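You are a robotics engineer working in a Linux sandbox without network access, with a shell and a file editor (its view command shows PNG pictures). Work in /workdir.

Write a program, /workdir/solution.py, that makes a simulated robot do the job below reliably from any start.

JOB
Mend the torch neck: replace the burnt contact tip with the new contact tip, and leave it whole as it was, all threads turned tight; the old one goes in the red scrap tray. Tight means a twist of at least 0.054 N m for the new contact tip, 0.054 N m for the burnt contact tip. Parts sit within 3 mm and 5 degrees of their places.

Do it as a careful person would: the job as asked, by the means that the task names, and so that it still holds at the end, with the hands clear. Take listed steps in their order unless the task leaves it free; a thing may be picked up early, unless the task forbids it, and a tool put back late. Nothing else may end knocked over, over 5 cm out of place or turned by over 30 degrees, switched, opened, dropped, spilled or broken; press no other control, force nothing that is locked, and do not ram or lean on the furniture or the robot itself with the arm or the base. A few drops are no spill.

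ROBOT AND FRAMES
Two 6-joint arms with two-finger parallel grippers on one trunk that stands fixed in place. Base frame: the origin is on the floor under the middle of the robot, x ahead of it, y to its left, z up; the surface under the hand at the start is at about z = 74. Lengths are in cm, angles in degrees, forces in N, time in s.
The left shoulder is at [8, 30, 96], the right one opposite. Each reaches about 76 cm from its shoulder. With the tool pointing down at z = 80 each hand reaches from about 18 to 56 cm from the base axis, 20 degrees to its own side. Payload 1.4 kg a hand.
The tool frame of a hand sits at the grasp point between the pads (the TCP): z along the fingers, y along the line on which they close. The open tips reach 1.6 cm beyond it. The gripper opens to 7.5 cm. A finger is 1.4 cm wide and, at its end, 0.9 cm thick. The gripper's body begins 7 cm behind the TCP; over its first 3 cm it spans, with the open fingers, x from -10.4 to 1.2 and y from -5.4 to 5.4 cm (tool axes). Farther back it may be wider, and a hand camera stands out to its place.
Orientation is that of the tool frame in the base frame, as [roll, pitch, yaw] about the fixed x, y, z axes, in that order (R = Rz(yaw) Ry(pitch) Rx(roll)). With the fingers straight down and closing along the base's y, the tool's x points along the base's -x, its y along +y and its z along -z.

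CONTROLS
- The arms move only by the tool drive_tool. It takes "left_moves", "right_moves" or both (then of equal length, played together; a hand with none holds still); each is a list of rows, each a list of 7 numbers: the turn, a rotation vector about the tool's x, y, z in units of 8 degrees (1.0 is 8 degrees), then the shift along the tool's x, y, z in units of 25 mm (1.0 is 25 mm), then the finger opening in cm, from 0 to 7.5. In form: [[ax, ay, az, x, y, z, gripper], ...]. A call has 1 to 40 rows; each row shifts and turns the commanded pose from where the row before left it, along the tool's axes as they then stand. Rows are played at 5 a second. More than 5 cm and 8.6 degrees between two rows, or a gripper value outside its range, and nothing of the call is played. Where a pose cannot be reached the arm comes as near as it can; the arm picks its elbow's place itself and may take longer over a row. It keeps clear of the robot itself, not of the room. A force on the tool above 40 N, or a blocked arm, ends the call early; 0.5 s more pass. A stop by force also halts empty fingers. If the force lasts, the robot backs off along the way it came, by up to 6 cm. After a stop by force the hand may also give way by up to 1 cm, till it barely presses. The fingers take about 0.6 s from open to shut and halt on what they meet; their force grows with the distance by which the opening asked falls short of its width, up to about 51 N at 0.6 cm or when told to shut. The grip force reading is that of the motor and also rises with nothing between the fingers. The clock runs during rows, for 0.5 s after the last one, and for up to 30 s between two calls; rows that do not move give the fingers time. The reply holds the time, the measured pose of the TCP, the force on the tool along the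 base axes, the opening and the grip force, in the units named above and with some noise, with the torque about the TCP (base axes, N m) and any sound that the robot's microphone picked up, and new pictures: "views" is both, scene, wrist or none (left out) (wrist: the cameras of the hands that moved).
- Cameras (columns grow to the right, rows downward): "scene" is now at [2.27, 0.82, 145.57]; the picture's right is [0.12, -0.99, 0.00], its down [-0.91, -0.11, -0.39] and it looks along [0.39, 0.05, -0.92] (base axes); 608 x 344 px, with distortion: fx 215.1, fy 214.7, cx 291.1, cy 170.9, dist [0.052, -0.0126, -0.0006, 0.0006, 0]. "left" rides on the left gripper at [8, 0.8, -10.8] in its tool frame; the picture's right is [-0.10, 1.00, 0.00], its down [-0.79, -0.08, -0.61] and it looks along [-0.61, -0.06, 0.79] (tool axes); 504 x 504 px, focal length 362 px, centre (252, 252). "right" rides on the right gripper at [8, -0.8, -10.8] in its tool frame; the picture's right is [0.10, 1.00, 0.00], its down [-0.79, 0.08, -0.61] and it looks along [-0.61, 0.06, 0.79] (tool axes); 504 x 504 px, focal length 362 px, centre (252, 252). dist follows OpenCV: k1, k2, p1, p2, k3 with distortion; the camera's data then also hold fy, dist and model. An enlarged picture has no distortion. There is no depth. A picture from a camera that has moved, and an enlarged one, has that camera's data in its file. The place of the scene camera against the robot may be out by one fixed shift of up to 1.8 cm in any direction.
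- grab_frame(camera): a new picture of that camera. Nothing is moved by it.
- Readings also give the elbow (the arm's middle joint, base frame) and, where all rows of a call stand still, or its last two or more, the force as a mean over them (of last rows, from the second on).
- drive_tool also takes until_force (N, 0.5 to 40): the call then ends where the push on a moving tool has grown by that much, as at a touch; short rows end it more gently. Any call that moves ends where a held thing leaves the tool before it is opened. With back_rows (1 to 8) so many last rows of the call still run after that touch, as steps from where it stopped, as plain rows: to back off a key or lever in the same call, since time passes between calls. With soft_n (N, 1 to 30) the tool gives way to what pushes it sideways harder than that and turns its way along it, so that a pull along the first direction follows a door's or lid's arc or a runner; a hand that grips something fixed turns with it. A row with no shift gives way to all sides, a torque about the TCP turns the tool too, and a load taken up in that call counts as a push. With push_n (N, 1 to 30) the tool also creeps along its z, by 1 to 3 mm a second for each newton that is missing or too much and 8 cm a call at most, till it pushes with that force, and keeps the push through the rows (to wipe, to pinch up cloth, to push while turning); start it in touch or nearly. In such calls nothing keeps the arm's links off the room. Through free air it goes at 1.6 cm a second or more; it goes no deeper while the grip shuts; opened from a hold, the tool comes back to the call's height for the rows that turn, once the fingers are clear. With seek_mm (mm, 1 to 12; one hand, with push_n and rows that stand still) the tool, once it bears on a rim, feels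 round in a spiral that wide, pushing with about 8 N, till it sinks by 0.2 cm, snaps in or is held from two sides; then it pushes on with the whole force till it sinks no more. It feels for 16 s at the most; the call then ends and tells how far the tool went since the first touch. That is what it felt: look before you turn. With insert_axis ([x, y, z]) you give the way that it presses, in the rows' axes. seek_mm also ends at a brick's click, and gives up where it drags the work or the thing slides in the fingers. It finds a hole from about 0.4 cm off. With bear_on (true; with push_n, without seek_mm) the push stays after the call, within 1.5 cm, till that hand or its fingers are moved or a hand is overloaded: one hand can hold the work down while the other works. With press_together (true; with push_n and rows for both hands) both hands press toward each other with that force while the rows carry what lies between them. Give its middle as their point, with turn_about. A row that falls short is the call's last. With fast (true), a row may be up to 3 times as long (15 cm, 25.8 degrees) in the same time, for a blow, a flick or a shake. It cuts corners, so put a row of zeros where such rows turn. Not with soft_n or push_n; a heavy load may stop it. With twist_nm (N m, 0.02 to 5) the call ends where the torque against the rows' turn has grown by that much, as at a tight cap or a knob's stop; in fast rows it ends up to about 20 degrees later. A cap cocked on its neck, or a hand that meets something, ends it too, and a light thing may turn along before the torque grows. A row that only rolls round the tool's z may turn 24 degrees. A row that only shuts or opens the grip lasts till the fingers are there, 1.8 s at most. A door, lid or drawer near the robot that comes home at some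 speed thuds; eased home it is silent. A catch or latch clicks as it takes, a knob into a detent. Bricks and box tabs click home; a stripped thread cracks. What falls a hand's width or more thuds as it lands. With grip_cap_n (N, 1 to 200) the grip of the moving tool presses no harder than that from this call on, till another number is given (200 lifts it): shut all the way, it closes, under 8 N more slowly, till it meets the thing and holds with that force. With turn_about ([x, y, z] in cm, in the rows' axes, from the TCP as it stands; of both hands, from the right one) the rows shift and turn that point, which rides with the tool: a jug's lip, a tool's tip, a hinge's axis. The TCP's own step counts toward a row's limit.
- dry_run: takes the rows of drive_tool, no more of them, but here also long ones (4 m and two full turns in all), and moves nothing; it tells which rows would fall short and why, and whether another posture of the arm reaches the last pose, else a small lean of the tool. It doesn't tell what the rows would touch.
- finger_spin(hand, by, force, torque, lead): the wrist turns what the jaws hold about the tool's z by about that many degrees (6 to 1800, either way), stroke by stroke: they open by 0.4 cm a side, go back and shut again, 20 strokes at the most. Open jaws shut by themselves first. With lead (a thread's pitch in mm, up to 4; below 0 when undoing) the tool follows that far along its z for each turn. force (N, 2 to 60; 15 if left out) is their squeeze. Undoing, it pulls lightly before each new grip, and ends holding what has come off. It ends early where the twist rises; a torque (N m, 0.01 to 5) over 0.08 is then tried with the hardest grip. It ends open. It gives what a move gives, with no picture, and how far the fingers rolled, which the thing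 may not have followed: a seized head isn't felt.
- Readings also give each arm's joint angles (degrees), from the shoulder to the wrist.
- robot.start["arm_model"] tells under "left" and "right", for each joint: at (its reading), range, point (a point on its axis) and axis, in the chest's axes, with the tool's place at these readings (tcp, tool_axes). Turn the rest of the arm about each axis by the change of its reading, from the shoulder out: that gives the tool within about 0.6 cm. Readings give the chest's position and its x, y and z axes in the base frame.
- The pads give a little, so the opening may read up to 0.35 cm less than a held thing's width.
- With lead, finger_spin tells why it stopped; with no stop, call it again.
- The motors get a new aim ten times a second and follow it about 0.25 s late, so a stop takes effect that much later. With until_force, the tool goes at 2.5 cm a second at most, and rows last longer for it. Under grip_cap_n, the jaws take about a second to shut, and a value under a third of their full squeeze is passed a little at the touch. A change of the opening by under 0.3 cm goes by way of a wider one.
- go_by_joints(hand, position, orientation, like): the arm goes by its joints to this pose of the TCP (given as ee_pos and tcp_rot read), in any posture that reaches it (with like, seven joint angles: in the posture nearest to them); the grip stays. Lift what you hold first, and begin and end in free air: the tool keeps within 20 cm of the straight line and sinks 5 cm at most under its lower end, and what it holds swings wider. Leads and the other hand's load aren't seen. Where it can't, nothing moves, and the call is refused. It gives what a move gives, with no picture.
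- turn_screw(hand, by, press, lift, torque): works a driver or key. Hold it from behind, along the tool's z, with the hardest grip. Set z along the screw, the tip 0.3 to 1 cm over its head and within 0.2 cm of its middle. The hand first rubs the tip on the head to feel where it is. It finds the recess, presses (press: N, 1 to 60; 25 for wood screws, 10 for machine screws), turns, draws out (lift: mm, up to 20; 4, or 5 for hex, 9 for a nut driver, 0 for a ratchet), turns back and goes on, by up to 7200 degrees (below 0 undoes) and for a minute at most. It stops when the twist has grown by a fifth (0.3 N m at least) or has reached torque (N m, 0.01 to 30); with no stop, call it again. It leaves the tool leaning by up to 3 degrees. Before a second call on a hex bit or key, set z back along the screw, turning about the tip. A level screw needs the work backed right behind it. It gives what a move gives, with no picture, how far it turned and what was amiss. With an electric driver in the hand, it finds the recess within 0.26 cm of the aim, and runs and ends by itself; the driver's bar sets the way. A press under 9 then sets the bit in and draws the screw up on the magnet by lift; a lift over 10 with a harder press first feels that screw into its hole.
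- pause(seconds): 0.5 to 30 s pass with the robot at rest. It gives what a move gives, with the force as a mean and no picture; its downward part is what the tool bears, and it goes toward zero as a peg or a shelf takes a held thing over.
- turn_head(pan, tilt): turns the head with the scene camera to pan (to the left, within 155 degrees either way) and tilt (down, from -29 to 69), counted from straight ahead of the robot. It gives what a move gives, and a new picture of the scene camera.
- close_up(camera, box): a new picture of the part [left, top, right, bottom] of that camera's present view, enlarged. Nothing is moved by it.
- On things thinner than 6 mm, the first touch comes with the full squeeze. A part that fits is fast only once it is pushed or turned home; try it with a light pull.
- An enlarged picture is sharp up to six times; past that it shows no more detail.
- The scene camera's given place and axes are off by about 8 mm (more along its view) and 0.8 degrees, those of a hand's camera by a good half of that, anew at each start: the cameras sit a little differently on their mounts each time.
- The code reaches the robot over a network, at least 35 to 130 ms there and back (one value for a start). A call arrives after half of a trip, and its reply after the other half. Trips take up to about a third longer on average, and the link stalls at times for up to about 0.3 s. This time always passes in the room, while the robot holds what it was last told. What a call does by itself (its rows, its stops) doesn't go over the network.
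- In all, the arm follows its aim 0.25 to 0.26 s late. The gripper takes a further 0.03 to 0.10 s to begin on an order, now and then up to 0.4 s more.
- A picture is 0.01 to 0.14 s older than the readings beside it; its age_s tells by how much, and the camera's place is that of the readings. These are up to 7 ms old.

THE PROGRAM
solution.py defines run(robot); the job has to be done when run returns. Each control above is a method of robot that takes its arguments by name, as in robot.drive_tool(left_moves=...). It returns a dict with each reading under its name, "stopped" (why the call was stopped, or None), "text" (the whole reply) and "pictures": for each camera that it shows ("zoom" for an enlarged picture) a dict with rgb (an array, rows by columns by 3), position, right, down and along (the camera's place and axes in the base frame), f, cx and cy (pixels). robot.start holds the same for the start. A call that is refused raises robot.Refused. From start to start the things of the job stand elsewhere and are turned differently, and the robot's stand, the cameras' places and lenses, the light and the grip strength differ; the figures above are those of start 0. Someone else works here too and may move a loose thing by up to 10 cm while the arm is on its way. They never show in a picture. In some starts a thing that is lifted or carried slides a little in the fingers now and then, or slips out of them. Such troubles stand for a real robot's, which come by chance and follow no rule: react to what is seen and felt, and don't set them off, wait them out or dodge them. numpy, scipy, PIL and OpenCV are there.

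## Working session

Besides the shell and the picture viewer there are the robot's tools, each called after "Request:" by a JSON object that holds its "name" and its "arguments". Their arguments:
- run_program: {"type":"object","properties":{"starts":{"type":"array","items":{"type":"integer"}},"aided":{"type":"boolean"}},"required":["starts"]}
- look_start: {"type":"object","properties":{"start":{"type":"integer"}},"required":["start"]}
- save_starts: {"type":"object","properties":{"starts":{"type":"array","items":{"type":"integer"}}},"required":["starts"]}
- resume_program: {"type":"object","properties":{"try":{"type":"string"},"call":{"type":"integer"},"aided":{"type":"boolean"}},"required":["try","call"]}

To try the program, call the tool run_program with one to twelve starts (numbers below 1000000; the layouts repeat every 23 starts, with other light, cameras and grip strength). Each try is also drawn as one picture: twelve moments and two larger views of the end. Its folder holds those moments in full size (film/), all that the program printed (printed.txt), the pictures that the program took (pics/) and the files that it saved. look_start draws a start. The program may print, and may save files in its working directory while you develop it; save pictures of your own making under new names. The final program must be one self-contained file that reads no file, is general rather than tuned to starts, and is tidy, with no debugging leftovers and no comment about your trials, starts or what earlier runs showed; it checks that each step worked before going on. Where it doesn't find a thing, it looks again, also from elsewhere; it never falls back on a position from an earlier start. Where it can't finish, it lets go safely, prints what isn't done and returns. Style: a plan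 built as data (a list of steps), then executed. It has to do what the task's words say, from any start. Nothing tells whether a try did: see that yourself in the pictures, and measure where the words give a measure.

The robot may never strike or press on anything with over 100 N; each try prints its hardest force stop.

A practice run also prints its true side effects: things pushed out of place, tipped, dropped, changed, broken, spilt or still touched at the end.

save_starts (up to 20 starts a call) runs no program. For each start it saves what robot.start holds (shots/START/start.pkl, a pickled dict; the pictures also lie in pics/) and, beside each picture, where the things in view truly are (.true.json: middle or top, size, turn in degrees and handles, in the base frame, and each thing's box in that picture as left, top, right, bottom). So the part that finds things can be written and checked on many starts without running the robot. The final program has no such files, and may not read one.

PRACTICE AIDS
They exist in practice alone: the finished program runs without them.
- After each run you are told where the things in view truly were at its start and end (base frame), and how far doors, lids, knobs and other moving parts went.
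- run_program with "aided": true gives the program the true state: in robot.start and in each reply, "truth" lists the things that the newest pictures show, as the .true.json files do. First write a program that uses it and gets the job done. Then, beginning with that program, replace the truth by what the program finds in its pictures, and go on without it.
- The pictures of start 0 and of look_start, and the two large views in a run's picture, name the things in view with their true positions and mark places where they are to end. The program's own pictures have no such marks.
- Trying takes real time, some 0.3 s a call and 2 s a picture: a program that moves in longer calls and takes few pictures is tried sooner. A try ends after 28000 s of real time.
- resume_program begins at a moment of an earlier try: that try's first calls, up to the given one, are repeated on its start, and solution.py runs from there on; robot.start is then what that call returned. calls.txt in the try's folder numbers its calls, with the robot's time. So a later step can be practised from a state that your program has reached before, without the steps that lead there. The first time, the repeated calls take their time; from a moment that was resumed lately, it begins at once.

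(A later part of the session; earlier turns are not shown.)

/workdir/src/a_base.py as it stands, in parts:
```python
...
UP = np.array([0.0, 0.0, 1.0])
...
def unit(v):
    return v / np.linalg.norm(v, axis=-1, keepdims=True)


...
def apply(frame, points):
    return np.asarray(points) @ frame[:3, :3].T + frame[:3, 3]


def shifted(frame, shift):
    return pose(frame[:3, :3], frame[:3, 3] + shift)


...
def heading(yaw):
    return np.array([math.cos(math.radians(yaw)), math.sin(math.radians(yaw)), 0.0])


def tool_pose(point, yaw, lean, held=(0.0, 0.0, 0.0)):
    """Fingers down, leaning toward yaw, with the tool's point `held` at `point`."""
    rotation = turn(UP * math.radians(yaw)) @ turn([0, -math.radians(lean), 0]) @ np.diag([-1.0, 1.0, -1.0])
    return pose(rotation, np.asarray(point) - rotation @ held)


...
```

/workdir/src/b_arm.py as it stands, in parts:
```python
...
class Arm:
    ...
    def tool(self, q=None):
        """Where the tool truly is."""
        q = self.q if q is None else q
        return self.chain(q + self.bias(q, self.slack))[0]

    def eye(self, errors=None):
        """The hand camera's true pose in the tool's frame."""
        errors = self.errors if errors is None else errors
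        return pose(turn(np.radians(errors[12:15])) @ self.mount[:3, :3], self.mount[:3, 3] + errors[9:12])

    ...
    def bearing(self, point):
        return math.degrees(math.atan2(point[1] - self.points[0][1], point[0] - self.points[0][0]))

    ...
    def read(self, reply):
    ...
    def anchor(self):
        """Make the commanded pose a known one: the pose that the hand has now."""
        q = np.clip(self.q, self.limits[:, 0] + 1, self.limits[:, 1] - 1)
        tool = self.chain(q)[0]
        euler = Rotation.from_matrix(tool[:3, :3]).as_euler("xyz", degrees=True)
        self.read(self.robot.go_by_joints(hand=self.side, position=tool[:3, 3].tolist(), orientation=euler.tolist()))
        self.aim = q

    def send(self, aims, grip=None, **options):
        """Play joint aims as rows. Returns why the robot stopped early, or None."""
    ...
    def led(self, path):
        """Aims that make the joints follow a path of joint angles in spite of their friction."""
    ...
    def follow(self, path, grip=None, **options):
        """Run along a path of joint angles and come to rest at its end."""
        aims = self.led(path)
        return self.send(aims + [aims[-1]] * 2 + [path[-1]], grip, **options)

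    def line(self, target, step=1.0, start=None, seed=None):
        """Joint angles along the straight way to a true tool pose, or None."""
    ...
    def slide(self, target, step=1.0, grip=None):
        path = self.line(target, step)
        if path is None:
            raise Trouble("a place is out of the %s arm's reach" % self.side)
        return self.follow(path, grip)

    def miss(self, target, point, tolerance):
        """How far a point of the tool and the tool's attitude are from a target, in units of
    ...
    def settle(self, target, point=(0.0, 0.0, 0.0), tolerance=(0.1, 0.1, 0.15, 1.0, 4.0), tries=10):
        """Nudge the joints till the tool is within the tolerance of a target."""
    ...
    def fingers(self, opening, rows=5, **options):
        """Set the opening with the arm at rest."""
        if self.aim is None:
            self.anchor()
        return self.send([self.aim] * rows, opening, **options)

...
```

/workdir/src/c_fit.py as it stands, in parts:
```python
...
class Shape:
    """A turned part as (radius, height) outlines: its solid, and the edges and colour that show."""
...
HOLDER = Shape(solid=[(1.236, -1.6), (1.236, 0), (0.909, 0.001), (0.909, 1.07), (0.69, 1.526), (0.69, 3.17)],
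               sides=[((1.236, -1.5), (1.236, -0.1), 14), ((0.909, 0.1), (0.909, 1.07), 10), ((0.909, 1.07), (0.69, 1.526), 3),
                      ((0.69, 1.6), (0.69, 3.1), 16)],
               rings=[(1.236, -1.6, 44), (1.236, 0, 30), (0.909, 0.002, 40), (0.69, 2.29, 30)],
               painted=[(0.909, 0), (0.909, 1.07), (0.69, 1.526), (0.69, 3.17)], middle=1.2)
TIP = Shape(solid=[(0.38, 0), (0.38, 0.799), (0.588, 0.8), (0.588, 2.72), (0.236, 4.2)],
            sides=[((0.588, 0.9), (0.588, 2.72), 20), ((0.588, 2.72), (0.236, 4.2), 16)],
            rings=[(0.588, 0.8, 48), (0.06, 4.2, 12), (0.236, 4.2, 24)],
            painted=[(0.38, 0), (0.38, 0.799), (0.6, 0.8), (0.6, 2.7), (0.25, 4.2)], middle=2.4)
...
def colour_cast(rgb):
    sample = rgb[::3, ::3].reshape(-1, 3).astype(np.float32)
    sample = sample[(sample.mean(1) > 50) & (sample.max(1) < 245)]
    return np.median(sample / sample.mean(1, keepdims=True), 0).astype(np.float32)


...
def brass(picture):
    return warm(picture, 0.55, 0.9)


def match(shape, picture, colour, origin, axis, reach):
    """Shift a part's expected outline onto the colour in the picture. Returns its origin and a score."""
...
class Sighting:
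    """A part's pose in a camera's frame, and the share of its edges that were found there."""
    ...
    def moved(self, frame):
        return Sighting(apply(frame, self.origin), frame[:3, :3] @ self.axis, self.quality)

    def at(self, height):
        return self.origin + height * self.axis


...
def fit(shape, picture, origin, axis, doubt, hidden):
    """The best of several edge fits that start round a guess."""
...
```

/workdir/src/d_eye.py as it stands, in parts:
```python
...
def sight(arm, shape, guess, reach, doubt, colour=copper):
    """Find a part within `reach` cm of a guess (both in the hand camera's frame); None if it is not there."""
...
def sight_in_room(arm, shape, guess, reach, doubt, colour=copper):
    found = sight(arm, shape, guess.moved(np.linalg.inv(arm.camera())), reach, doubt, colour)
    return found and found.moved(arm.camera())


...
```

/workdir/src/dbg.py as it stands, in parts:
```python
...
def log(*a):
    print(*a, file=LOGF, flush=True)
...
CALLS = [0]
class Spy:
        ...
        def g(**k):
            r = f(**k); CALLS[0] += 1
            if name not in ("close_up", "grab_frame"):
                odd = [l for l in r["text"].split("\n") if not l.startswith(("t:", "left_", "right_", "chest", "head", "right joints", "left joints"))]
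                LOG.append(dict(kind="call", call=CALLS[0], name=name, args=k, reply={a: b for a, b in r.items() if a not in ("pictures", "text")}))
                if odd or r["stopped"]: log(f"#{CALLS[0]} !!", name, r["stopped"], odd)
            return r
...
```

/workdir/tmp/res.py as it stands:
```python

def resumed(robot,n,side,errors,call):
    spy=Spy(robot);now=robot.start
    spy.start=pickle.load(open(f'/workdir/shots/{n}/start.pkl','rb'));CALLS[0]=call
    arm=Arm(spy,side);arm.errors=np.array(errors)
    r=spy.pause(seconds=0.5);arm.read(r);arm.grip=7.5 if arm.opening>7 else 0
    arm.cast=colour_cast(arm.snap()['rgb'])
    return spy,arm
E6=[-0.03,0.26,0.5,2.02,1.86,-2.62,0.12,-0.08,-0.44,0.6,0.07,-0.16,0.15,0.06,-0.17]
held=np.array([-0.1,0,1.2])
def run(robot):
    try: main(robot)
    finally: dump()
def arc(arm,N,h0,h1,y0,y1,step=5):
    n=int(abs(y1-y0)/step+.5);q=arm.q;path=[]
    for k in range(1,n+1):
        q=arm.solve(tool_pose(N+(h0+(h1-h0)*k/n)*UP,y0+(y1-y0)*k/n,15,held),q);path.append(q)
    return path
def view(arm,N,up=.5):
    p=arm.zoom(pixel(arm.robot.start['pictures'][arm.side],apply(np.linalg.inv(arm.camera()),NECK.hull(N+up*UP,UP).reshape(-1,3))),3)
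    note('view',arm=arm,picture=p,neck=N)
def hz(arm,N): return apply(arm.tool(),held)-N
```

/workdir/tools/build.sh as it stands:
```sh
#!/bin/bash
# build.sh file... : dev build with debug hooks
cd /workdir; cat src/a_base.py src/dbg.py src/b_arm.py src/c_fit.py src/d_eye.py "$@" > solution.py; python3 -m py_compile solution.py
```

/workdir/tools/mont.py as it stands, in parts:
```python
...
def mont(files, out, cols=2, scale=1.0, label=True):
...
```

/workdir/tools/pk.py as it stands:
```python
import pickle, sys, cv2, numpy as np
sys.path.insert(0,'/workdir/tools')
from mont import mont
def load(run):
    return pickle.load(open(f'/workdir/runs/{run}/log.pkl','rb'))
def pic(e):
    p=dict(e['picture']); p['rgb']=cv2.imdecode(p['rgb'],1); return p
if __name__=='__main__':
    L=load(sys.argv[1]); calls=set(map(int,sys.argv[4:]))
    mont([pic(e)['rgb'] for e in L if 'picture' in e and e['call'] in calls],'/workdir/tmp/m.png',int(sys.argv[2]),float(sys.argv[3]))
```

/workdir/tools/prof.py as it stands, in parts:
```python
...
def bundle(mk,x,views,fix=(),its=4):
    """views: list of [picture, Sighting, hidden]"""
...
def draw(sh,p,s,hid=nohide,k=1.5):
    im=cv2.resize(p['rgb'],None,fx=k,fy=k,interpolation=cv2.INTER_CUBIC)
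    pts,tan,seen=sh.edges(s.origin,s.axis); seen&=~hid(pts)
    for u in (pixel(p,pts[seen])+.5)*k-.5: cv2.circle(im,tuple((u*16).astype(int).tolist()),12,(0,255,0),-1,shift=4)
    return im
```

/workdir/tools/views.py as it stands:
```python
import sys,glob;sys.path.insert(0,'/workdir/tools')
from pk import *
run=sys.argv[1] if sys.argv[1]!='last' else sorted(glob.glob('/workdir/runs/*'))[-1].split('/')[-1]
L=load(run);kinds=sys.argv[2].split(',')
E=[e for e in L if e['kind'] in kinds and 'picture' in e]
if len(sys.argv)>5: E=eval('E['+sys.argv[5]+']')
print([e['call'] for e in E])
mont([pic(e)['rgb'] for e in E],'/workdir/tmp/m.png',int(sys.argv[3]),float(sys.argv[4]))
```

View /workdir/tmp/m.png

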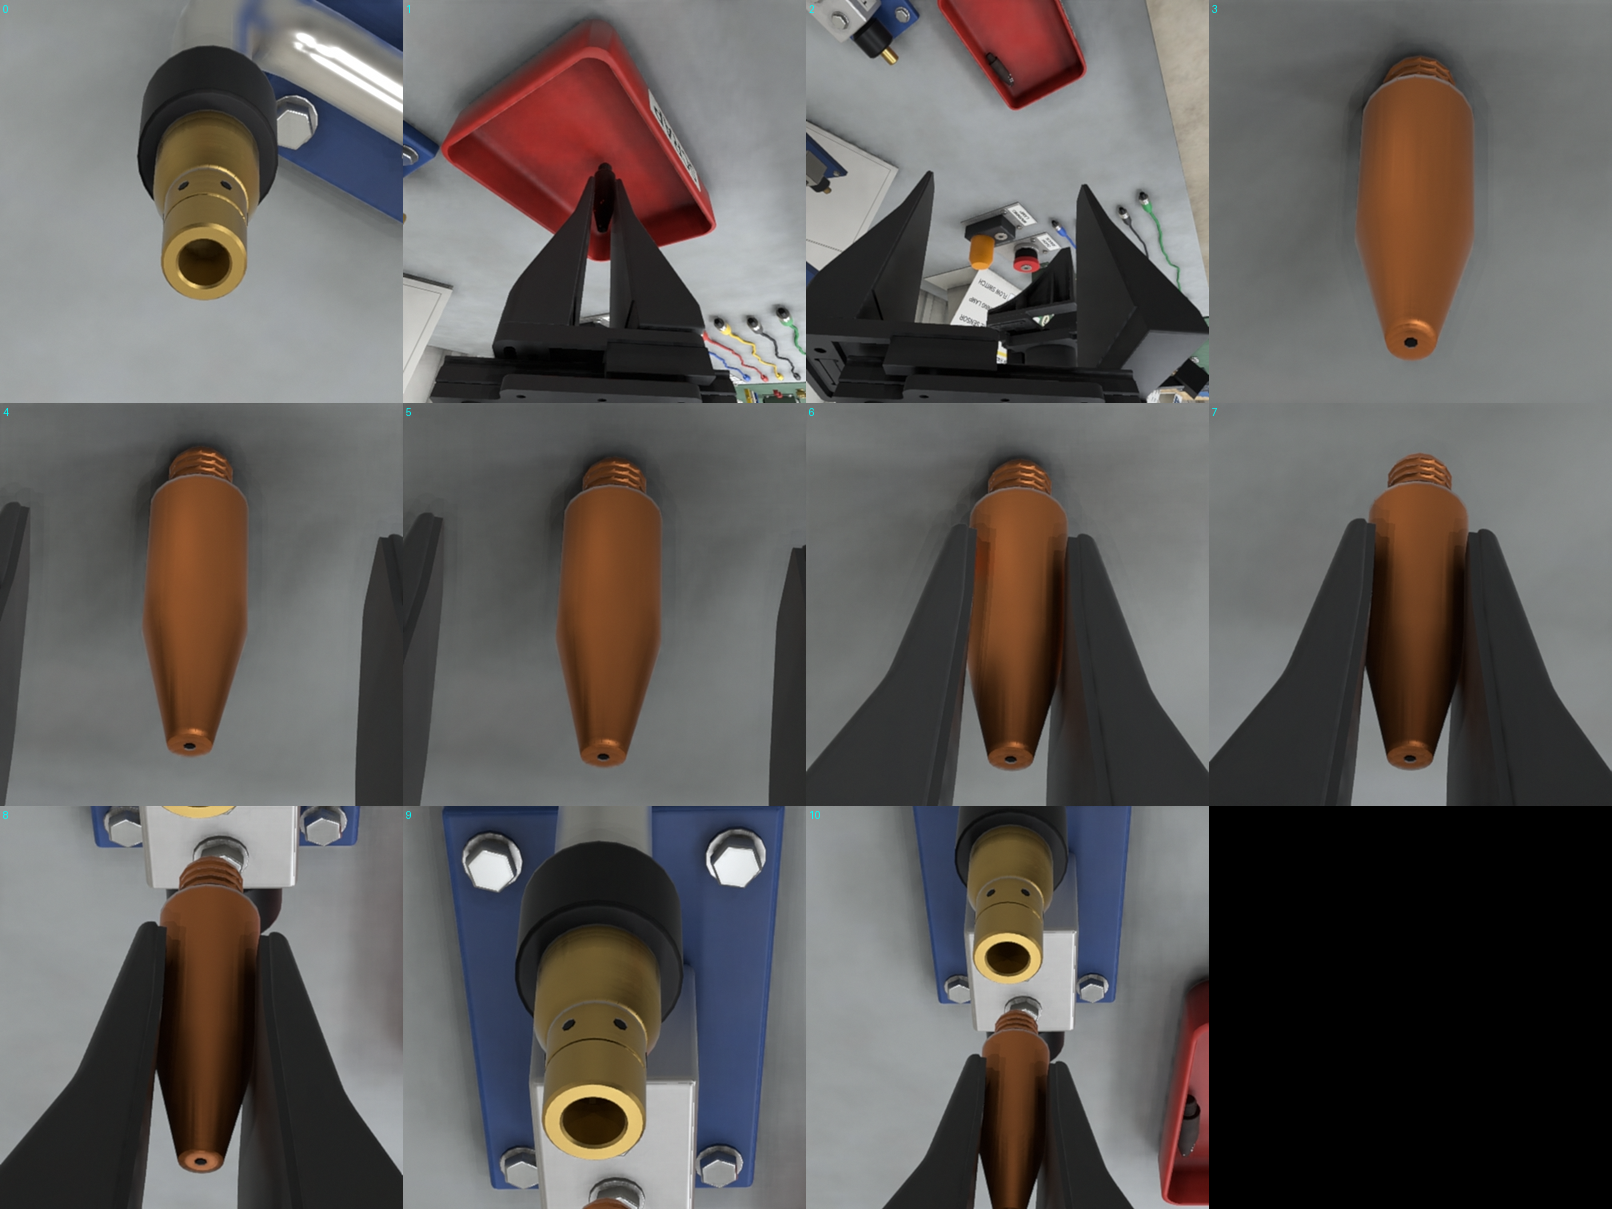

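```bash
cd /workdir && cat > tmp/p3.py <<'E'
exec(open('tools/prof.py').read())
L=load('014_start6');V=[e for e in L if e['call'] in (244,267) and 'picture' in e]
def mk(x):
    ro,ho,ri,hi,rf,hf=x
    return Shape(HOLDER.solid,HOLDER.sides,HOLDER.rings+[(ro,ho,40),(ri,hi,40),(rf,hf,40)],HOLDER.painted,2)
x=[.69,3.15,.43,3.18,.63,3.2]
views=[]
N=np.array([44.19,-13.72,84.41])
for e in V:
    p=pic(e);p['cast']=colour_cast(p['rgb']);g=Sighting(N,UP,0).moved(np.linalg.inv(e['camera']))
    o,sc=match(mk(x),p,brass(p),g.origin,g.axis,.8)
    f=fit(mk(x),p,o,g.axis,3,nohide);print(sc,f.quality);views.append([p,f,nohide])
x=bundle(mk,x,views,fix=())
mont([draw(mk(x),*v,k=3)[600:1500,300:1200] for v in views[:4]],'tmp/m.png',2,.9)
E
python3 tmp/p3.py
cat > tmp/e10.py <<'E'
def main(robot):
    robot,arm=resumed(robot,6,'right',E6,268)
    N=np.array([44.3,-13.91,84.49]);az=arm.bearing(N);yaw=az+60
    s=Sighting(np.array([.26,.03,3.03]),unit(np.array([-math.sin(math.radians(14)),0,-math.cos(math.radians(14))])),0).moved(np.linalg.inv(arm.eye()))
    foot=s.moved(arm.eye()).origin
    arm.anchor();arm.slide(tool_pose(N+3.7*UP,yaw,14,foot),.4)
    for dx,dy in ((0,0),(.1,0),(-.1,0),(0,.1),(0,-.1),(.2,0),(0,.2),(0,0)):
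        arm.anchor()
        for i in range(3):
            n=sight_in_room(arm,HOLDER,Sighting(N,UP,0),.8,1,brass);N=n.at(3)-3*UP
            G=tool_pose(N+3.6*UP+dx*heading(yaw)+dy*heading(yaw+90),yaw,14,foot)
            if np.abs(arm.miss(G,foot,(.05,.05,.2,1,4))[0]).max()<1:break
            arm.settle(G,foot,(.04,.04,.15,1,4),6)
        rel=lambda:(apply(arm.tool(),foot)-N)@np.array([heading(yaw),heading(yaw+90),UP]).T
        log('offset',dx,dy,rel())
        G=arm.tool();path=arm.line(shifted(G,-1.2*UP),.1);aims=arm.led(path)
        for k in range(0,12,2):
            arm.send(aims[k:k+2]);log('  ',rel(),arm.force,arm.moment)
        view(arm,N,.5)
        if (dx,dy)==(0,0) and CALLS[0]>330:break
        arm.slide(shifted(arm.tool(),(3.7-rel()[2])*UP),.2)
    s=sight(arm,TIP,s,.8,10)
E
tools/build.sh tmp/res.py tmp/e10.py
```

```text
0.8660644292831421 0.7122448336050349
0.8917453289031982 0.64699399296037
[0.69  3.136 0.446 3.19  0.644 3.188] [0.71, 0.65]
[0.692 3.136 0.45  3.196 0.648 3.194] [0.81, 0.83]
[0.692 3.136 0.451 3.196 0.648 3.193] [0.84, 0.82]
[0.692 3.136 0.451 3.196 0.648 3.193] [0.84, 0.82]
```

View /workdir/tmp/m.png

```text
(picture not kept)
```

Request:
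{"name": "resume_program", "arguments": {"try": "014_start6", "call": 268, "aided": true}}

```text
start 6: the program ran to its end; ended at 681 s after 194 calls; force stops 0; side effects: tn tip is still touched; picture: runs/015_start6/film.png
truly, at the start (base frame, cm): new contact tip middle [49.4, -21.4, 76.1], turned 2.0 degrees; gas nozzle middle [44.9, -13.0, 87.9], turned -90.0 degrees; red scrap tray top [34.4, 6.0, 74.4], turned 90.0 degrees; yellow plug middle [37.0, 40.5, 74.7], turned 0.0 degrees; blue plug middle [44.8, 40.1, 74.7], turned 0.0 degrees; red plug middle [40.9, 42.7, 74.7], turned 0.0 degrees; black plug middle [33.1, 42.1, 74.7], turned 0.0 degrees; green plug middle [29.2, 39.7, 74.7], turned 0.0 degrees; red scrap tray middle [34.4, 6.0, 75.4], turned -90.0 degrees; leaflet middle [74.3, -3.8, 87.3], turned -74.0 degrees
truly, at the end (base frame, cm): new contact tip middle [44.8, -13.2, 89.7], turned 78.0 degrees; gas nozzle middle [36.7, -19.3, 77.4], turned -90.0 degrees; burnt contact tip middle [37.4, 8.5, 75.0], turned 5.0 degrees; red scrap tray top [33.9, 6.2, 74.4], turned 90.0 degrees; yellow plug middle [37.0, 40.5, 74.7], turned 0.0 degrees; blue plug middle [44.8, 40.1, 74.7], turned 0.0 degrees; red plug middle [40.9, 42.7, 74.7], turned 0.0 degrees; black plug middle [33.1, 42.1, 74.7], turned 0.0 degrees; green plug middle [29.2, 39.7, 74.7], turned 0.0 degrees; red scrap tray middle [33.9, 6.2, 75.4], turned -90.0 degrees; leaflet middle [74.3, -3.8, 87.3], turned -74.0 degrees
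```

```bash
cd /workdir && cut -c1-150 runs/015_start6/log.txt
```

```text
#274 t461 sight HOLDER q0.77 s0.86 room [ 44.25 -13.86  84.46] [-0.1  0.4] tool [1.05 0.1  6.53] [-13.9   0.2]
#277 t465 sight HOLDER q0.78 s0.87 room [ 44.27 -13.87  84.46] [-0.1  0.4] tool [ 1.14 -0.01  6.5 ] [-14.2   0.5]
offset 0 0 [0.   0.01 3.58]
   [-0.01  0.05  3.24] [0.4 0.8 0.9] [ 0.    0.06 -0.01]
   [-0.    0.14  2.98] [ 0.1 -0.4  3.4] [0.01 0.02 0.01]
   [0.01 0.14 2.96] [0.6 0.2 5.2] [0.   0.06 0.01]
   [0.01 0.13 2.95] [0.2 0.4 6.2] [0.   0.1  0.04]
   [0.02 0.12 2.95] [2.3 0.2 9. ] [-0.02  0.1   0.  ]
   [0.   0.1  2.93] [ 0.8  0.3 10.4] [-0.04  0.1   0.03]
#284 view neck=[ 44.27 -13.85  84.46] opening=1.05 t=471.2
#287 t474 sight HOLDER q0.74 s0.85 room [ 44.2  -13.79  84.43] [-0.   0.4] tool [ 0.93 -0.3   6.43] [-13.9   1. ]
#290 t478 sight HOLDER q0.81 s0.86 room [ 44.25 -13.8   84.43] [-0.1  0.5] tool [ 1.26 -0.05  6.36] [-14.8   0.3]
#297 t486 sight HOLDER q0.77 s0.86 room [ 44.22 -13.8   84.46] [-0.1  0.4] tool [1.24 0.07 6.34] [-14.7  -0. ]
offset 0.1 0 [0.09 0.01 3.42]
   [ 0.1  -0.03  3.04] [-0.8  0.   0.6] [-0.01  0.04 -0.04]
   [0.12 0.01 2.72] [-0.1 -1.4  1.8] [-0.02 -0.13  0.  ]
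   [0.13 0.01 2.7 ] [ 0.9 -0.8  5.3] [ 0.03 -0.03  0.04]
   [0.13 0.   2.69] [0.9 0.5 6.4] [ 0.   -0.02  0.02]
   [ 0.14 -0.01  2.68] [ 1.2 -1.4  8.9] [-0.02  0.05  0.  ]
   [ 0.12 -0.02  2.68] [ 1.1 -0.5  9.4] [-0.02  0.04  0.04]
#310 view neck=[ 44.21 -13.78  84.46] opening=1.05 t=501.5
#313 t505 sight HOLDER q0.81 s0.85 room [ 44.25 -13.81  84.43] [-0.1  0.5] tool [ 1.03 -0.46  6.22] [-14.3   1.2]
#320 t514 sight HOLDER q0.70 s0.83 room [ 44.23 -13.83  84.48] [-0.1 -0.3] tool [0.96 0.03 6.36] [-13.4  -0.1]
#327 t523 sight HOLDER q0.73 s0.83 room [ 44.22 -13.83  84.49] [-0.  -0.3] tool [0.96 0.   6.34] [-13.3  -0.1]
offset -0.1 0 [-0.1  -0.    3.37]
   [-0.09 -0.03  2.94] [-0.6  0.2  3. ] [-0.01  0.05 -0.02]
   [-0.07 -0.02  2.92] [-0.2 -0.5  5.2] [-0.01  0.07  0.  ]
   [-0.08 -0.03  2.92] [ 0.  -0.8  7.2] [0.   0.08 0.02]
   [-0.07 -0.05  2.91] [0.7 0.3 8.2] [-0.04  0.06 -0.02]
   [-0.07 -0.05  2.9 ] [-0.1  0.8  9.4] [-0.04  0.08  0.03]
   [-0.07 -0.05  2.9 ] [ 0.4  0.1 11.1] [-0.04  0.07  0.03]
#340 view neck=[ 44.22 -13.84  84.49] opening=1.05 t=538.0
#343 t541 sight HOLDER q0.73 s0.85 room [ 44.22 -13.8   84.49] [-0.   0.4] tool [ 0.84 -0.29  6.52] [-13.8   0.5]
#347 t546 sight HOLDER q0.80 s0.86 room [ 44.2  -13.78  84.45] [ 0.  -0.1] tool [ 1.09 -0.1   6.52] [-13.6   0.6]
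offset 0 0.1 [-0.03  0.09  3.58]
   [-0.05  0.14  3.16] [-0.7 -0.7  0.9] [-0.03  0.06  0.02]
   [-0.04  0.12  3.  ] [ 0.  -0.4  2.7] [0.   0.02 0.02]
   [-0.04  0.11  2.98] [1.3 0.5 6.1] [0.03 0.05 0.04]
   [-0.03  0.11  2.97] [0.  0.2 6.7] [-0.05  0.07 -0.01]
   [-0.04  0.09  2.96] [ 0.8 -0.1  8.6] [-0.03  0.06  0.03]
   [-0.04  0.08  2.95] [-0.2 -0.6 10.1] [0.   0.08 0.02]
#354 view neck=[ 44.2  -13.79  84.45] opening=1.05 t=552.6
#357 t556 sight HOLDER q0.75 s0.84 room [ 44.22 -13.78  84.46] [-0.   0.4] tool [ 0.73 -0.6   6.21] [-13.6   1.7]
#364 t565 sight HOLDER q0.81 s0.84 room [ 44.23 -13.75  84.45] [-0.  -0.1] tool [1.11 0.12 6.34] [-13.8   0.1]
offset 0 -0.1 [ 0.02 -0.09  3.42]
   [-0.06  0.03  2.99] [-0.9 -0.2  1.7] [0.   0.01 0.01]
   [-0.05  0.02  2.97] [-1.  -0.3  6.1] [0.01 0.06 0.01]
   [-0.05  0.02  2.96] [-0.4 -0.2  6.2] [-0.03  0.02 -0.02]
   [-0.05  0.01  2.95] [-0.3 -0.4  6.2] [-0.03  0.08  0.  ]
   [-0.04  0.    2.95] [1.5 0.  9. ] [-0.03  0.05 -0.01]
   [-0.04 -0.    2.94] [ 1.2  0.5 10.9] [-0.05  0.09  0.01]
#371 view neck=[ 44.23 -13.76  84.45] opening=1.05 t=571.5
#374 t574 sight HOLDER q0.78 s0.85 room [ 44.21 -13.76  84.43] [-0.  -0.1] tool [ 0.93 -0.29  6.55] [-13.5   0.8]
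#381 t584 sight HOLDER q0.70 s0.89 room [ 44.19 -13.79  84.5 ] [0.1 0.2] tool [ 1.32 -0.04  6.43] [-14.4   0.7]
#388 t593 sight HOLDER q0.69 s0.89 room [ 44.2 -13.8  84.5] [0.  0.2] tool [ 1.31 -0.03  6.42] [-14.3   0.7]
offset 0.2 0 [0.17 0.   3.54]
   [0.13 0.13 3.08] [-0.1 -0.1  1.1] [-0.01 -0.01  0.01]
   [0.18 0.06 2.83] [1.  0.3 1.7] [ 0.    0.03 -0.01]
   [0.19 0.05 2.68] [-0.3  0.3  5.1] [-0.02 -0.1  -0.02]
   [0.2  0.04 2.66] [-0.5 -0.1  5.9] [-0.01 -0.08  0.  ]
   [0.2  0.04 2.64] [ 0.1 -0.2  7.2] [-0.06 -0.06  0.01]
   [0.21 0.03 2.64] [ 1.9 -0.1  9.1] [ 0.04 -0.02  0.02]
#401 view neck=[ 44.21 -13.79  84.5 ] opening=1.05 t=607.8
#404 t611 sight HOLDER q0.72 s0.88 room [ 44.2  -13.81  84.5 ] [ 0.  -0.4] tool [ 1.13 -0.36  6.45] [-13.3   1.4]
#411 t620 sight HOLDER q0.72 s0.85 room [ 44.21 -13.81  84.51] [0.  0.2] tool [ 1.03 -0.2   6.46] [-13.7   1.1]
#418 t629 sight HOLDER q0.71 s0.86 room [ 44.19 -13.81  84.5 ] [ 0.  -0.3] tool [ 1.04 -0.26  6.45] [-13.1   1.1]
offset 0 0.2 [-0.04  0.19  3.5 ]
   [-0.08  0.29  3.28] [0.1 0.  2.2] [-0.04  0.01  0.01]
   [-0.06  0.29  2.95] [ 1.4 -0.5  4. ] [ 0.02  0.06 -0.02]
   [-0.05  0.29  2.94] [0.8 0.  5.7] [-0.02  0.06  0.01]
   [-0.05  0.28  2.93] [0.4 1.  6.7] [-0.01  0.06  0.01]
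   [-0.05  0.27  2.92] [ 0.9 -0.5  9.9] [-0.02  0.04  0.01]
   [-0.06  0.25  2.91] [ 1.6  0.3 10.1] [-0.04  0.07  0.03]
#431 view neck=[ 44.19 -13.83  84.5 ] opening=1.05 t=644.4
#434 t647 sight HOLDER q0.69 s0.85 room [ 44.18 -13.77  84.48] [0.1 0.2] tool [ 0.7  -0.62  6.34] [-13.3   1.8]
#441 t657 sight HOLDER q0.77 s0.84 room [ 44.19 -13.74  84.44] [-0.  -0.1] tool [1.08 0.01 6.36] [-13.9   0.2]
#448 t666 sight HOLDER q0.77 s0.84 room [ 44.2  -13.74  84.44] [-0.  -0.1] tool [ 1.08 -0.    6.35] [-13.9   0.2]
offset 0 0 [-0.02  0.04  3.4 ]
   [-0.12  0.18  3.03] [ 0.1 -0.9  2.5] [-0.05  0.04 -0.03]
   [-0.11  0.17  3.01] [ 0.5 -0.7  5.3] [-0.02  0.04  0.  ]
   [-0.11  0.17  2.99] [ 0.3 -0.6  6.5] [-0.02  0.09 -0.05]
   [-0.08  0.18  2.98] [1.  0.2 7.1] [-0.07  0.06  0.02]
   [-0.07  0.17  2.97] [0.  0.1 9.4] [-0.05  0.07 -0.01]
   [-0.09  0.16  2.95] [ 0.   0.3 10.3] [-0.03  0.09  0.03]
#461 view neck=[ 44.2  -13.75  84.44] opening=1.05 t=680.8
#462 t681 sight TIP q0.86 s0.89 room [ 44.02 -13.93  87.38] [0.7 0.7] tool [0.38 0.03 3.01] [-14.6  -0.2]
```

```bash
cd /workdir && cat > tmp/p4.py <<'E'
exec(open('tools/prof.py').read())
L=load('014_start6');V=[e for e in L if e['call'] in (257,263) and 'picture' in e]
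L=load('015_start6');V+=[e for e in L if e['call'] in (462,) and 'picture' in e]
ims=[draw(TIP,pic(e),Sighting(*e['found']),k=2.4)[:,300:900] for e in V]
mont(ims,'tmp/m.png',3,1)
E
python3 tmp/p4.py
```

```text
(no output)
```

View /workdir/tmp/m.png

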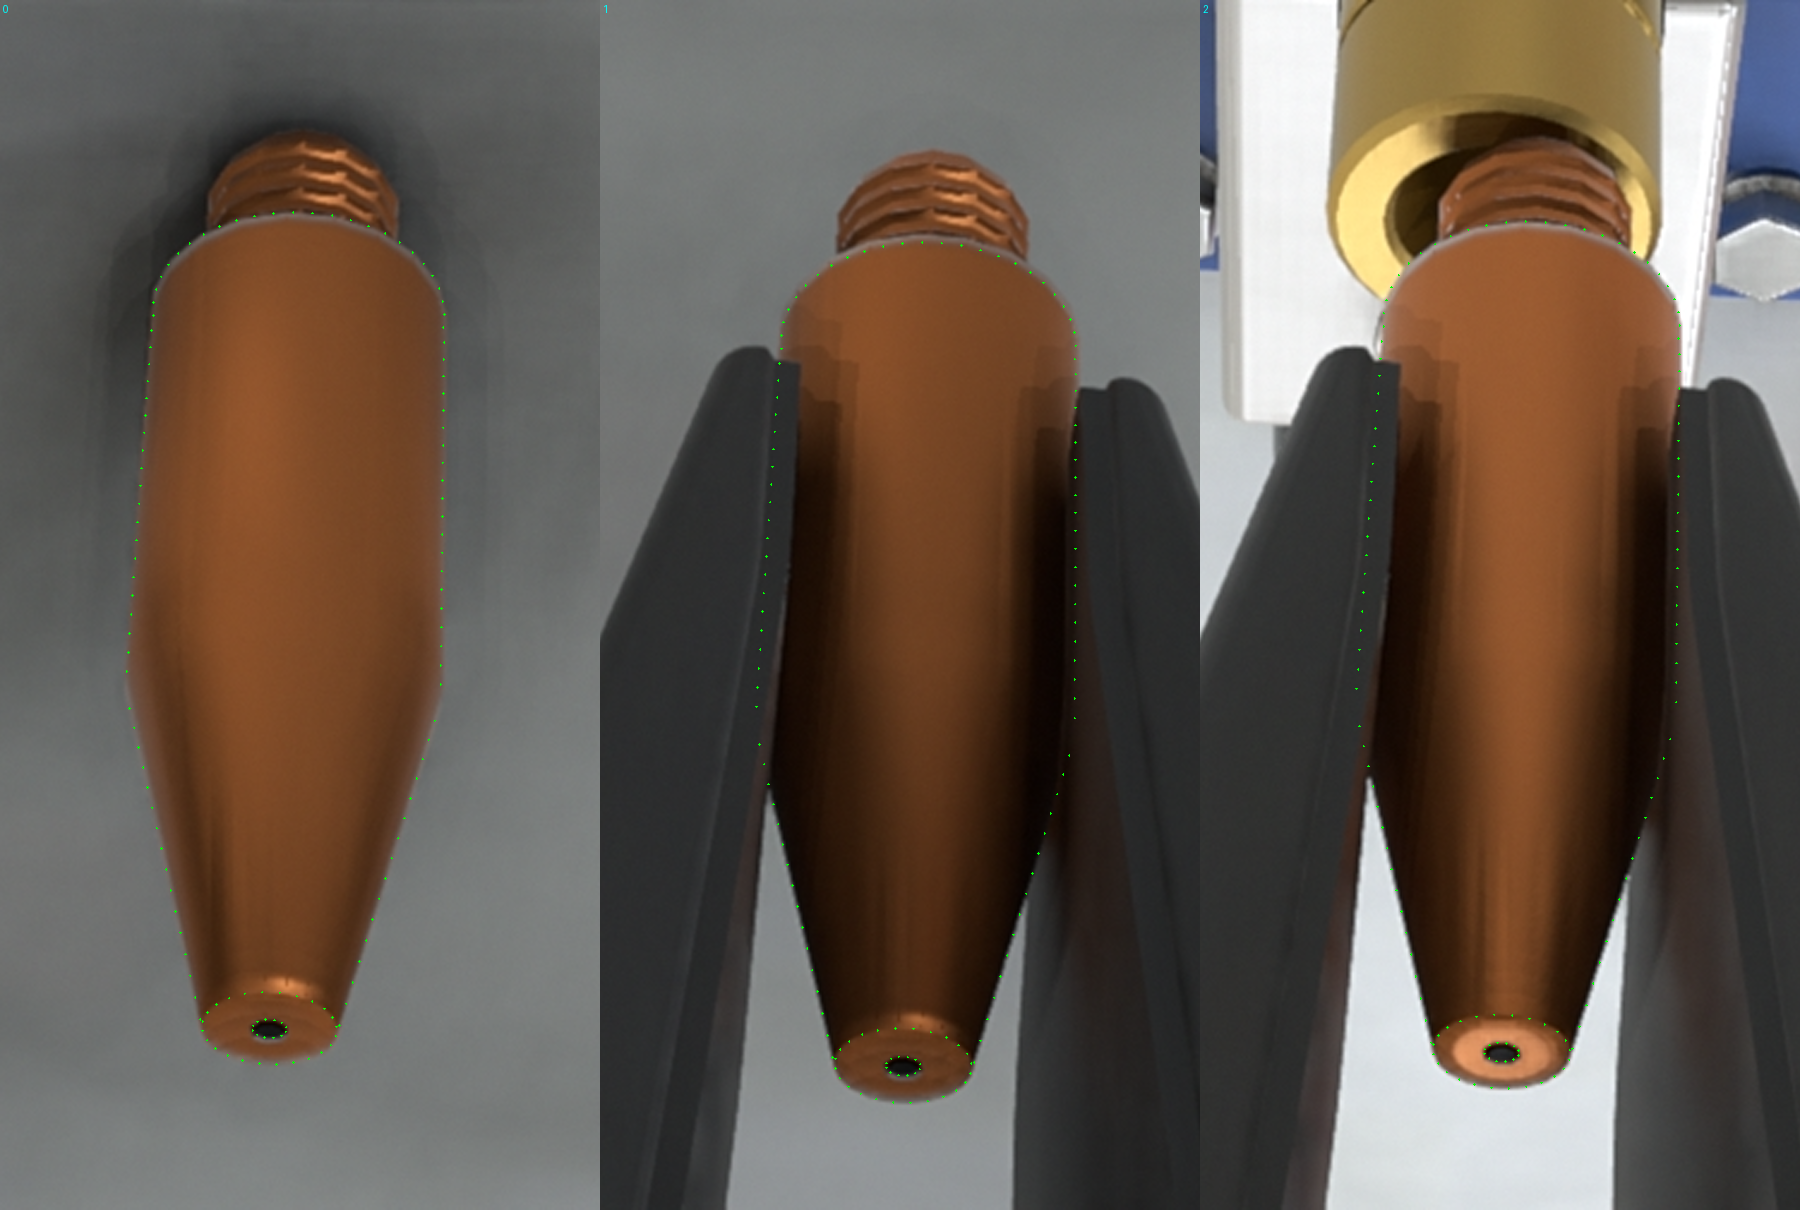

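```bash
cd /workdir && cat > tmp/e11.py <<'E'
def main(robot):
    robot,arm=resumed(robot,6,'right',E6,462)
    N=np.array([44.2,-13.75,84.44]);az=arm.bearing(N);yaw=az+60
    s=Sighting(np.array([.37,.03,3.01]),unit(np.array([-math.sin(math.radians(14.6)),0,-math.cos(math.radians(14.6))])),0).moved(np.linalg.inv(arm.eye()))
    foot=s.moved(arm.eye()).origin
    rel=lambda:(apply(arm.tool(),foot)-N)@np.array([heading(yaw),heading(yaw+90),UP]).T
    log(rel());arm.anchor();log(rel(),arm.force)
    down=(arm.tool()[:3,:3].T@-UP).tolist()
    r=robot.drive_tool(right_moves=[[0,0,0,0,0,0,0]]*3,push_n=4,seek_mm=4,insert_axis=down);arm.read(r);arm.aim=None
    log(rel(),arm.force,r['t']);view(arm,N);s=sight(arm,TIP,s,.8,10)
    arm.anchor();log(rel(),arm.force)
    h=hz(arm,N)[2]
    for k in range(3):
        path=arc(arm,N,h-.4,h-.45,az+60-40*k,az+20-40*k);aims=arm.led(path);arm.send(aims+aims[-1:]);log('turned',rel(),arm.force,arm.moment)
        view(arm,N)
    G=arm.tool();h1=hz(arm,N)
    path=arm.line(shifted(G,.8*UP),.2);arm.send(arm.led(path)+arm.led(path)[-1:]);h2=hz(arm,N);log('  turned',h1,'pulled',h2,arm.force)
    view(arm,N)
E
tools/build.sh tmp/res.py tmp/e11.py
```

```text
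(no output)
```

Request:
{"name": "resume_program", "arguments": {"try": "015_start6", "call": 462}}

```text
start 6: the program ran to its end; ended at 711 s after 15 calls; force stops 0; side effects: tn tip is still touched; picture: runs/016_start6/film.png
truly, at the start (base frame, cm): new contact tip middle [49.4, -21.4, 76.1], turned 2.0 degrees; gas nozzle middle [44.9, -13.0, 87.9], turned -90.0 degrees; red scrap tray top [34.4, 6.0, 74.4], turned 90.0 degrees; yellow plug middle [37.0, 40.5, 74.7], turned 0.0 degrees; blue plug middle [44.8, 40.1, 74.7], turned 0.0 degrees; red plug middle [40.9, 42.7, 74.7], turned 0.0 degrees; black plug middle [33.1, 42.1, 74.7], turned 0.0 degrees; green plug middle [29.2, 39.7, 74.7], turned 0.0 degrees; red scrap tray middle [34.4, 6.0, 75.4], turned -90.0 degrees; leaflet middle [74.3, -3.8, 87.3], turned -74.0 degrees
truly, at the end (base frame, cm): new contact tip middle [44.9, -13.0, 89.4], turned -47.0 degrees; gas nozzle middle [36.7, -19.3, 77.4], turned -90.0 degrees; burnt contact tip middle [37.4, 8.5, 75.0], turned 5.0 degrees; red scrap tray top [33.9, 6.2, 74.4], turned 90.0 degrees; yellow plug middle [37.0, 40.5, 74.7], turned 0.0 degrees; blue plug middle [44.8, 40.1, 74.7], turned 0.0 degrees; red plug middle [40.9, 42.7, 74.7], turned 0.0 degrees; black plug middle [33.1, 42.1, 74.7], turned 0.0 degrees; green plug middle [29.2, 39.7, 74.7], turned 0.0 degrees; red scrap tray middle [33.9, 6.2, 75.4], turned -90.0 degrees; leaflet middle [74.3, -3.8, 87.3], turned -74.0 degrees
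```

```bash
cd /workdir && cut -c1-400 runs/016_start6/log.txt;  python3 tools/views.py last view 5 0.6
```

```text
[-0.39  0.12  2.93]
[-0.37  0.14  3.07] [-0.1  0.8  4.2]
#466 !! drive_tool None ['the right tool went since the first touch: [0.19, 0.29, -0.3]']
[0.13 0.06 2.73] [ 1.4 -2.   4.2] 700.5
#467 view neck=[ 44.2  -13.75  84.44] opening=1.05 t=700.5
#468 t700 sight TIP q0.86 s0.87 room [ 44.15 -13.61  87.18] [0.  0.5] tool [0.37 0.04 3.  ] [-14.3  -0.4]
[0.13 0.03 2.78] [0.  0.1 0.3]
turned [0.22 0.03 2.85] [2.6 1.6 3.3] [-0.1   0.08  0.03]
#471 view neck=[ 44.2  -13.75  84.44] opening=1.05 t=704.7
turned [-0.02 -0.01  2.67] [-3.2 -1.1  1.6] [-0.16 -0.07  0.01]
#473 view neck=[ 44.2  -13.75  84.44] opening=1.05 t=707.2
turned [0.03 0.01 2.63] [-3.8 -1.7  2.3] [ 0.05 -0.11  0.04]
#475 view neck=[ 44.2  -13.75  84.44] opening=1.05 t=709.7
  turned [-0.04  0.01  4.5 ] pulled [-0.1   0.01  4.77] [ 0.3 -0.8 -8.9]
#477 view neck=[ 44.2  -13.75  84.44] opening=1.05 t=711.3
[467, 471, 473, 475, 477]
```

View /workdir/tmp/m.png

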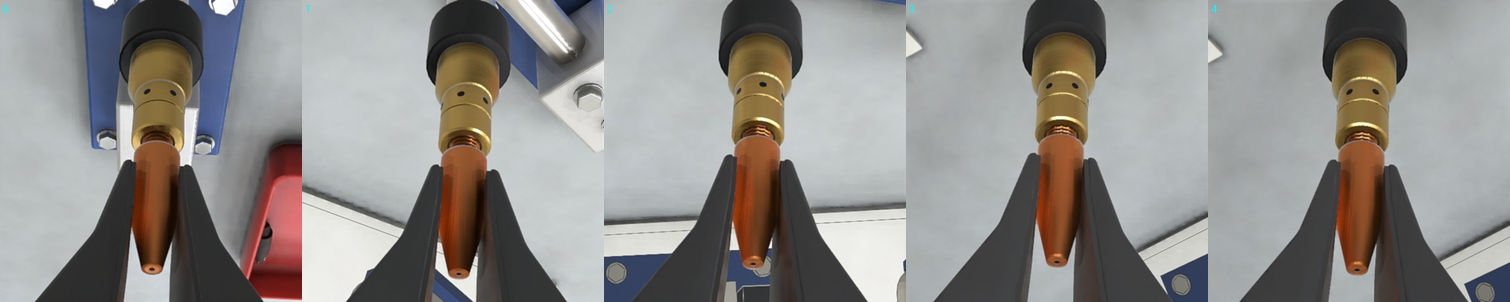

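```bash
cd /workdir
cat > tmp/e12.py <<'E'
def main(robot):
    robot,arm=resumed(robot,6,'right',E6,477)
    N=np.array([44.2,-13.78,84.42]);az=arm.bearing(N)
    arm.anchor();arm.fingers(3,3,grip_cap_n=12)
    h=4.55;tol=(.15,.2,.2,1.5,5)
    for k in range(1,14):
        arm.follow(arc(arm,N,h,h,az-60,az+60,6));arm.anchor()
        arm.settle(tool_pose(N+h*UP,az+60,15,held),held,tol)
        if k in(1,9,11,12,13):view(arm,N)
        arm.fingers(0,7);h0=hz(arm,N);log(k,'shut',h0,arm.opening,arm.reply['right_grasp_force'])
        path=arc(arm,N,h0[2],h0[2]-.04,az+60,az-60);aims=arm.led(path)
        n=24 if k<9 else 6
        for i in range(0,24,n):
            arm.send(aims[i:i+n]+[aims[i+n-1]]*3);log('   ',i,'lag',(arm.q-arm.aim).round(1),'m',arm.moment,arm.force)
        arm.send([path[-1]]);arm.fingers(3.0,3)
        h-=.025
E
tools/build.sh tmp/res.py tmp/e12.py
```

```text
(no output)
```

Request:
{"name": "resume_program", "arguments": {"try": "016_start6", "call": 477}}

```text
start 6: the program ran to its end; ended at 973 s after 111 calls; force stops 0; side effects: none; picture: runs/017_start6/film.png
truly, at the start (base frame, cm): new contact tip middle [49.4, -21.4, 76.1], turned 2.0 degrees; gas nozzle middle [44.9, -13.0, 87.9], turned -90.0 degrees; red scrap tray top [34.4, 6.0, 74.4], turned 90.0 degrees; yellow plug middle [37.0, 40.5, 74.7], turned 0.0 degrees; blue plug middle [44.8, 40.1, 74.7], turned 0.0 degrees; red plug middle [40.9, 42.7, 74.7], turned 0.0 degrees; black plug middle [33.1, 42.1, 74.7], turned 0.0 degrees; green plug middle [29.2, 39.7, 74.7], turned 0.0 degrees; red scrap tray middle [34.4, 6.0, 75.4], turned -90.0 degrees; leaflet middle [74.3, -3.8, 87.3], turned -74.0 degrees
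truly, at the end (base frame, cm): new contact tip middle [44.9, -13.0, 88.9], turned 78.0 degrees; gas nozzle middle [36.7, -19.3, 77.4], turned -90.0 degrees; burnt contact tip middle [37.4, 8.5, 75.0], turned 5.0 degrees; red scrap tray top [33.9, 6.2, 74.4], turned 90.0 degrees; yellow plug middle [37.0, 40.5, 74.7], turned 0.0 degrees; blue plug middle [44.8, 40.1, 74.7], turned 0.0 degrees; red plug middle [40.9, 42.7, 74.7], turned 0.0 degrees; black plug middle [33.1, 42.1, 74.7], turned 0.0 degrees; green plug middle [29.2, 39.7, 74.7], turned 0.0 degrees; red scrap tray middle [33.9, 6.2, 75.4], turned -90.0 degrees; leaflet middle [74.3, -3.8, 87.3], turned -74.0 degrees
```

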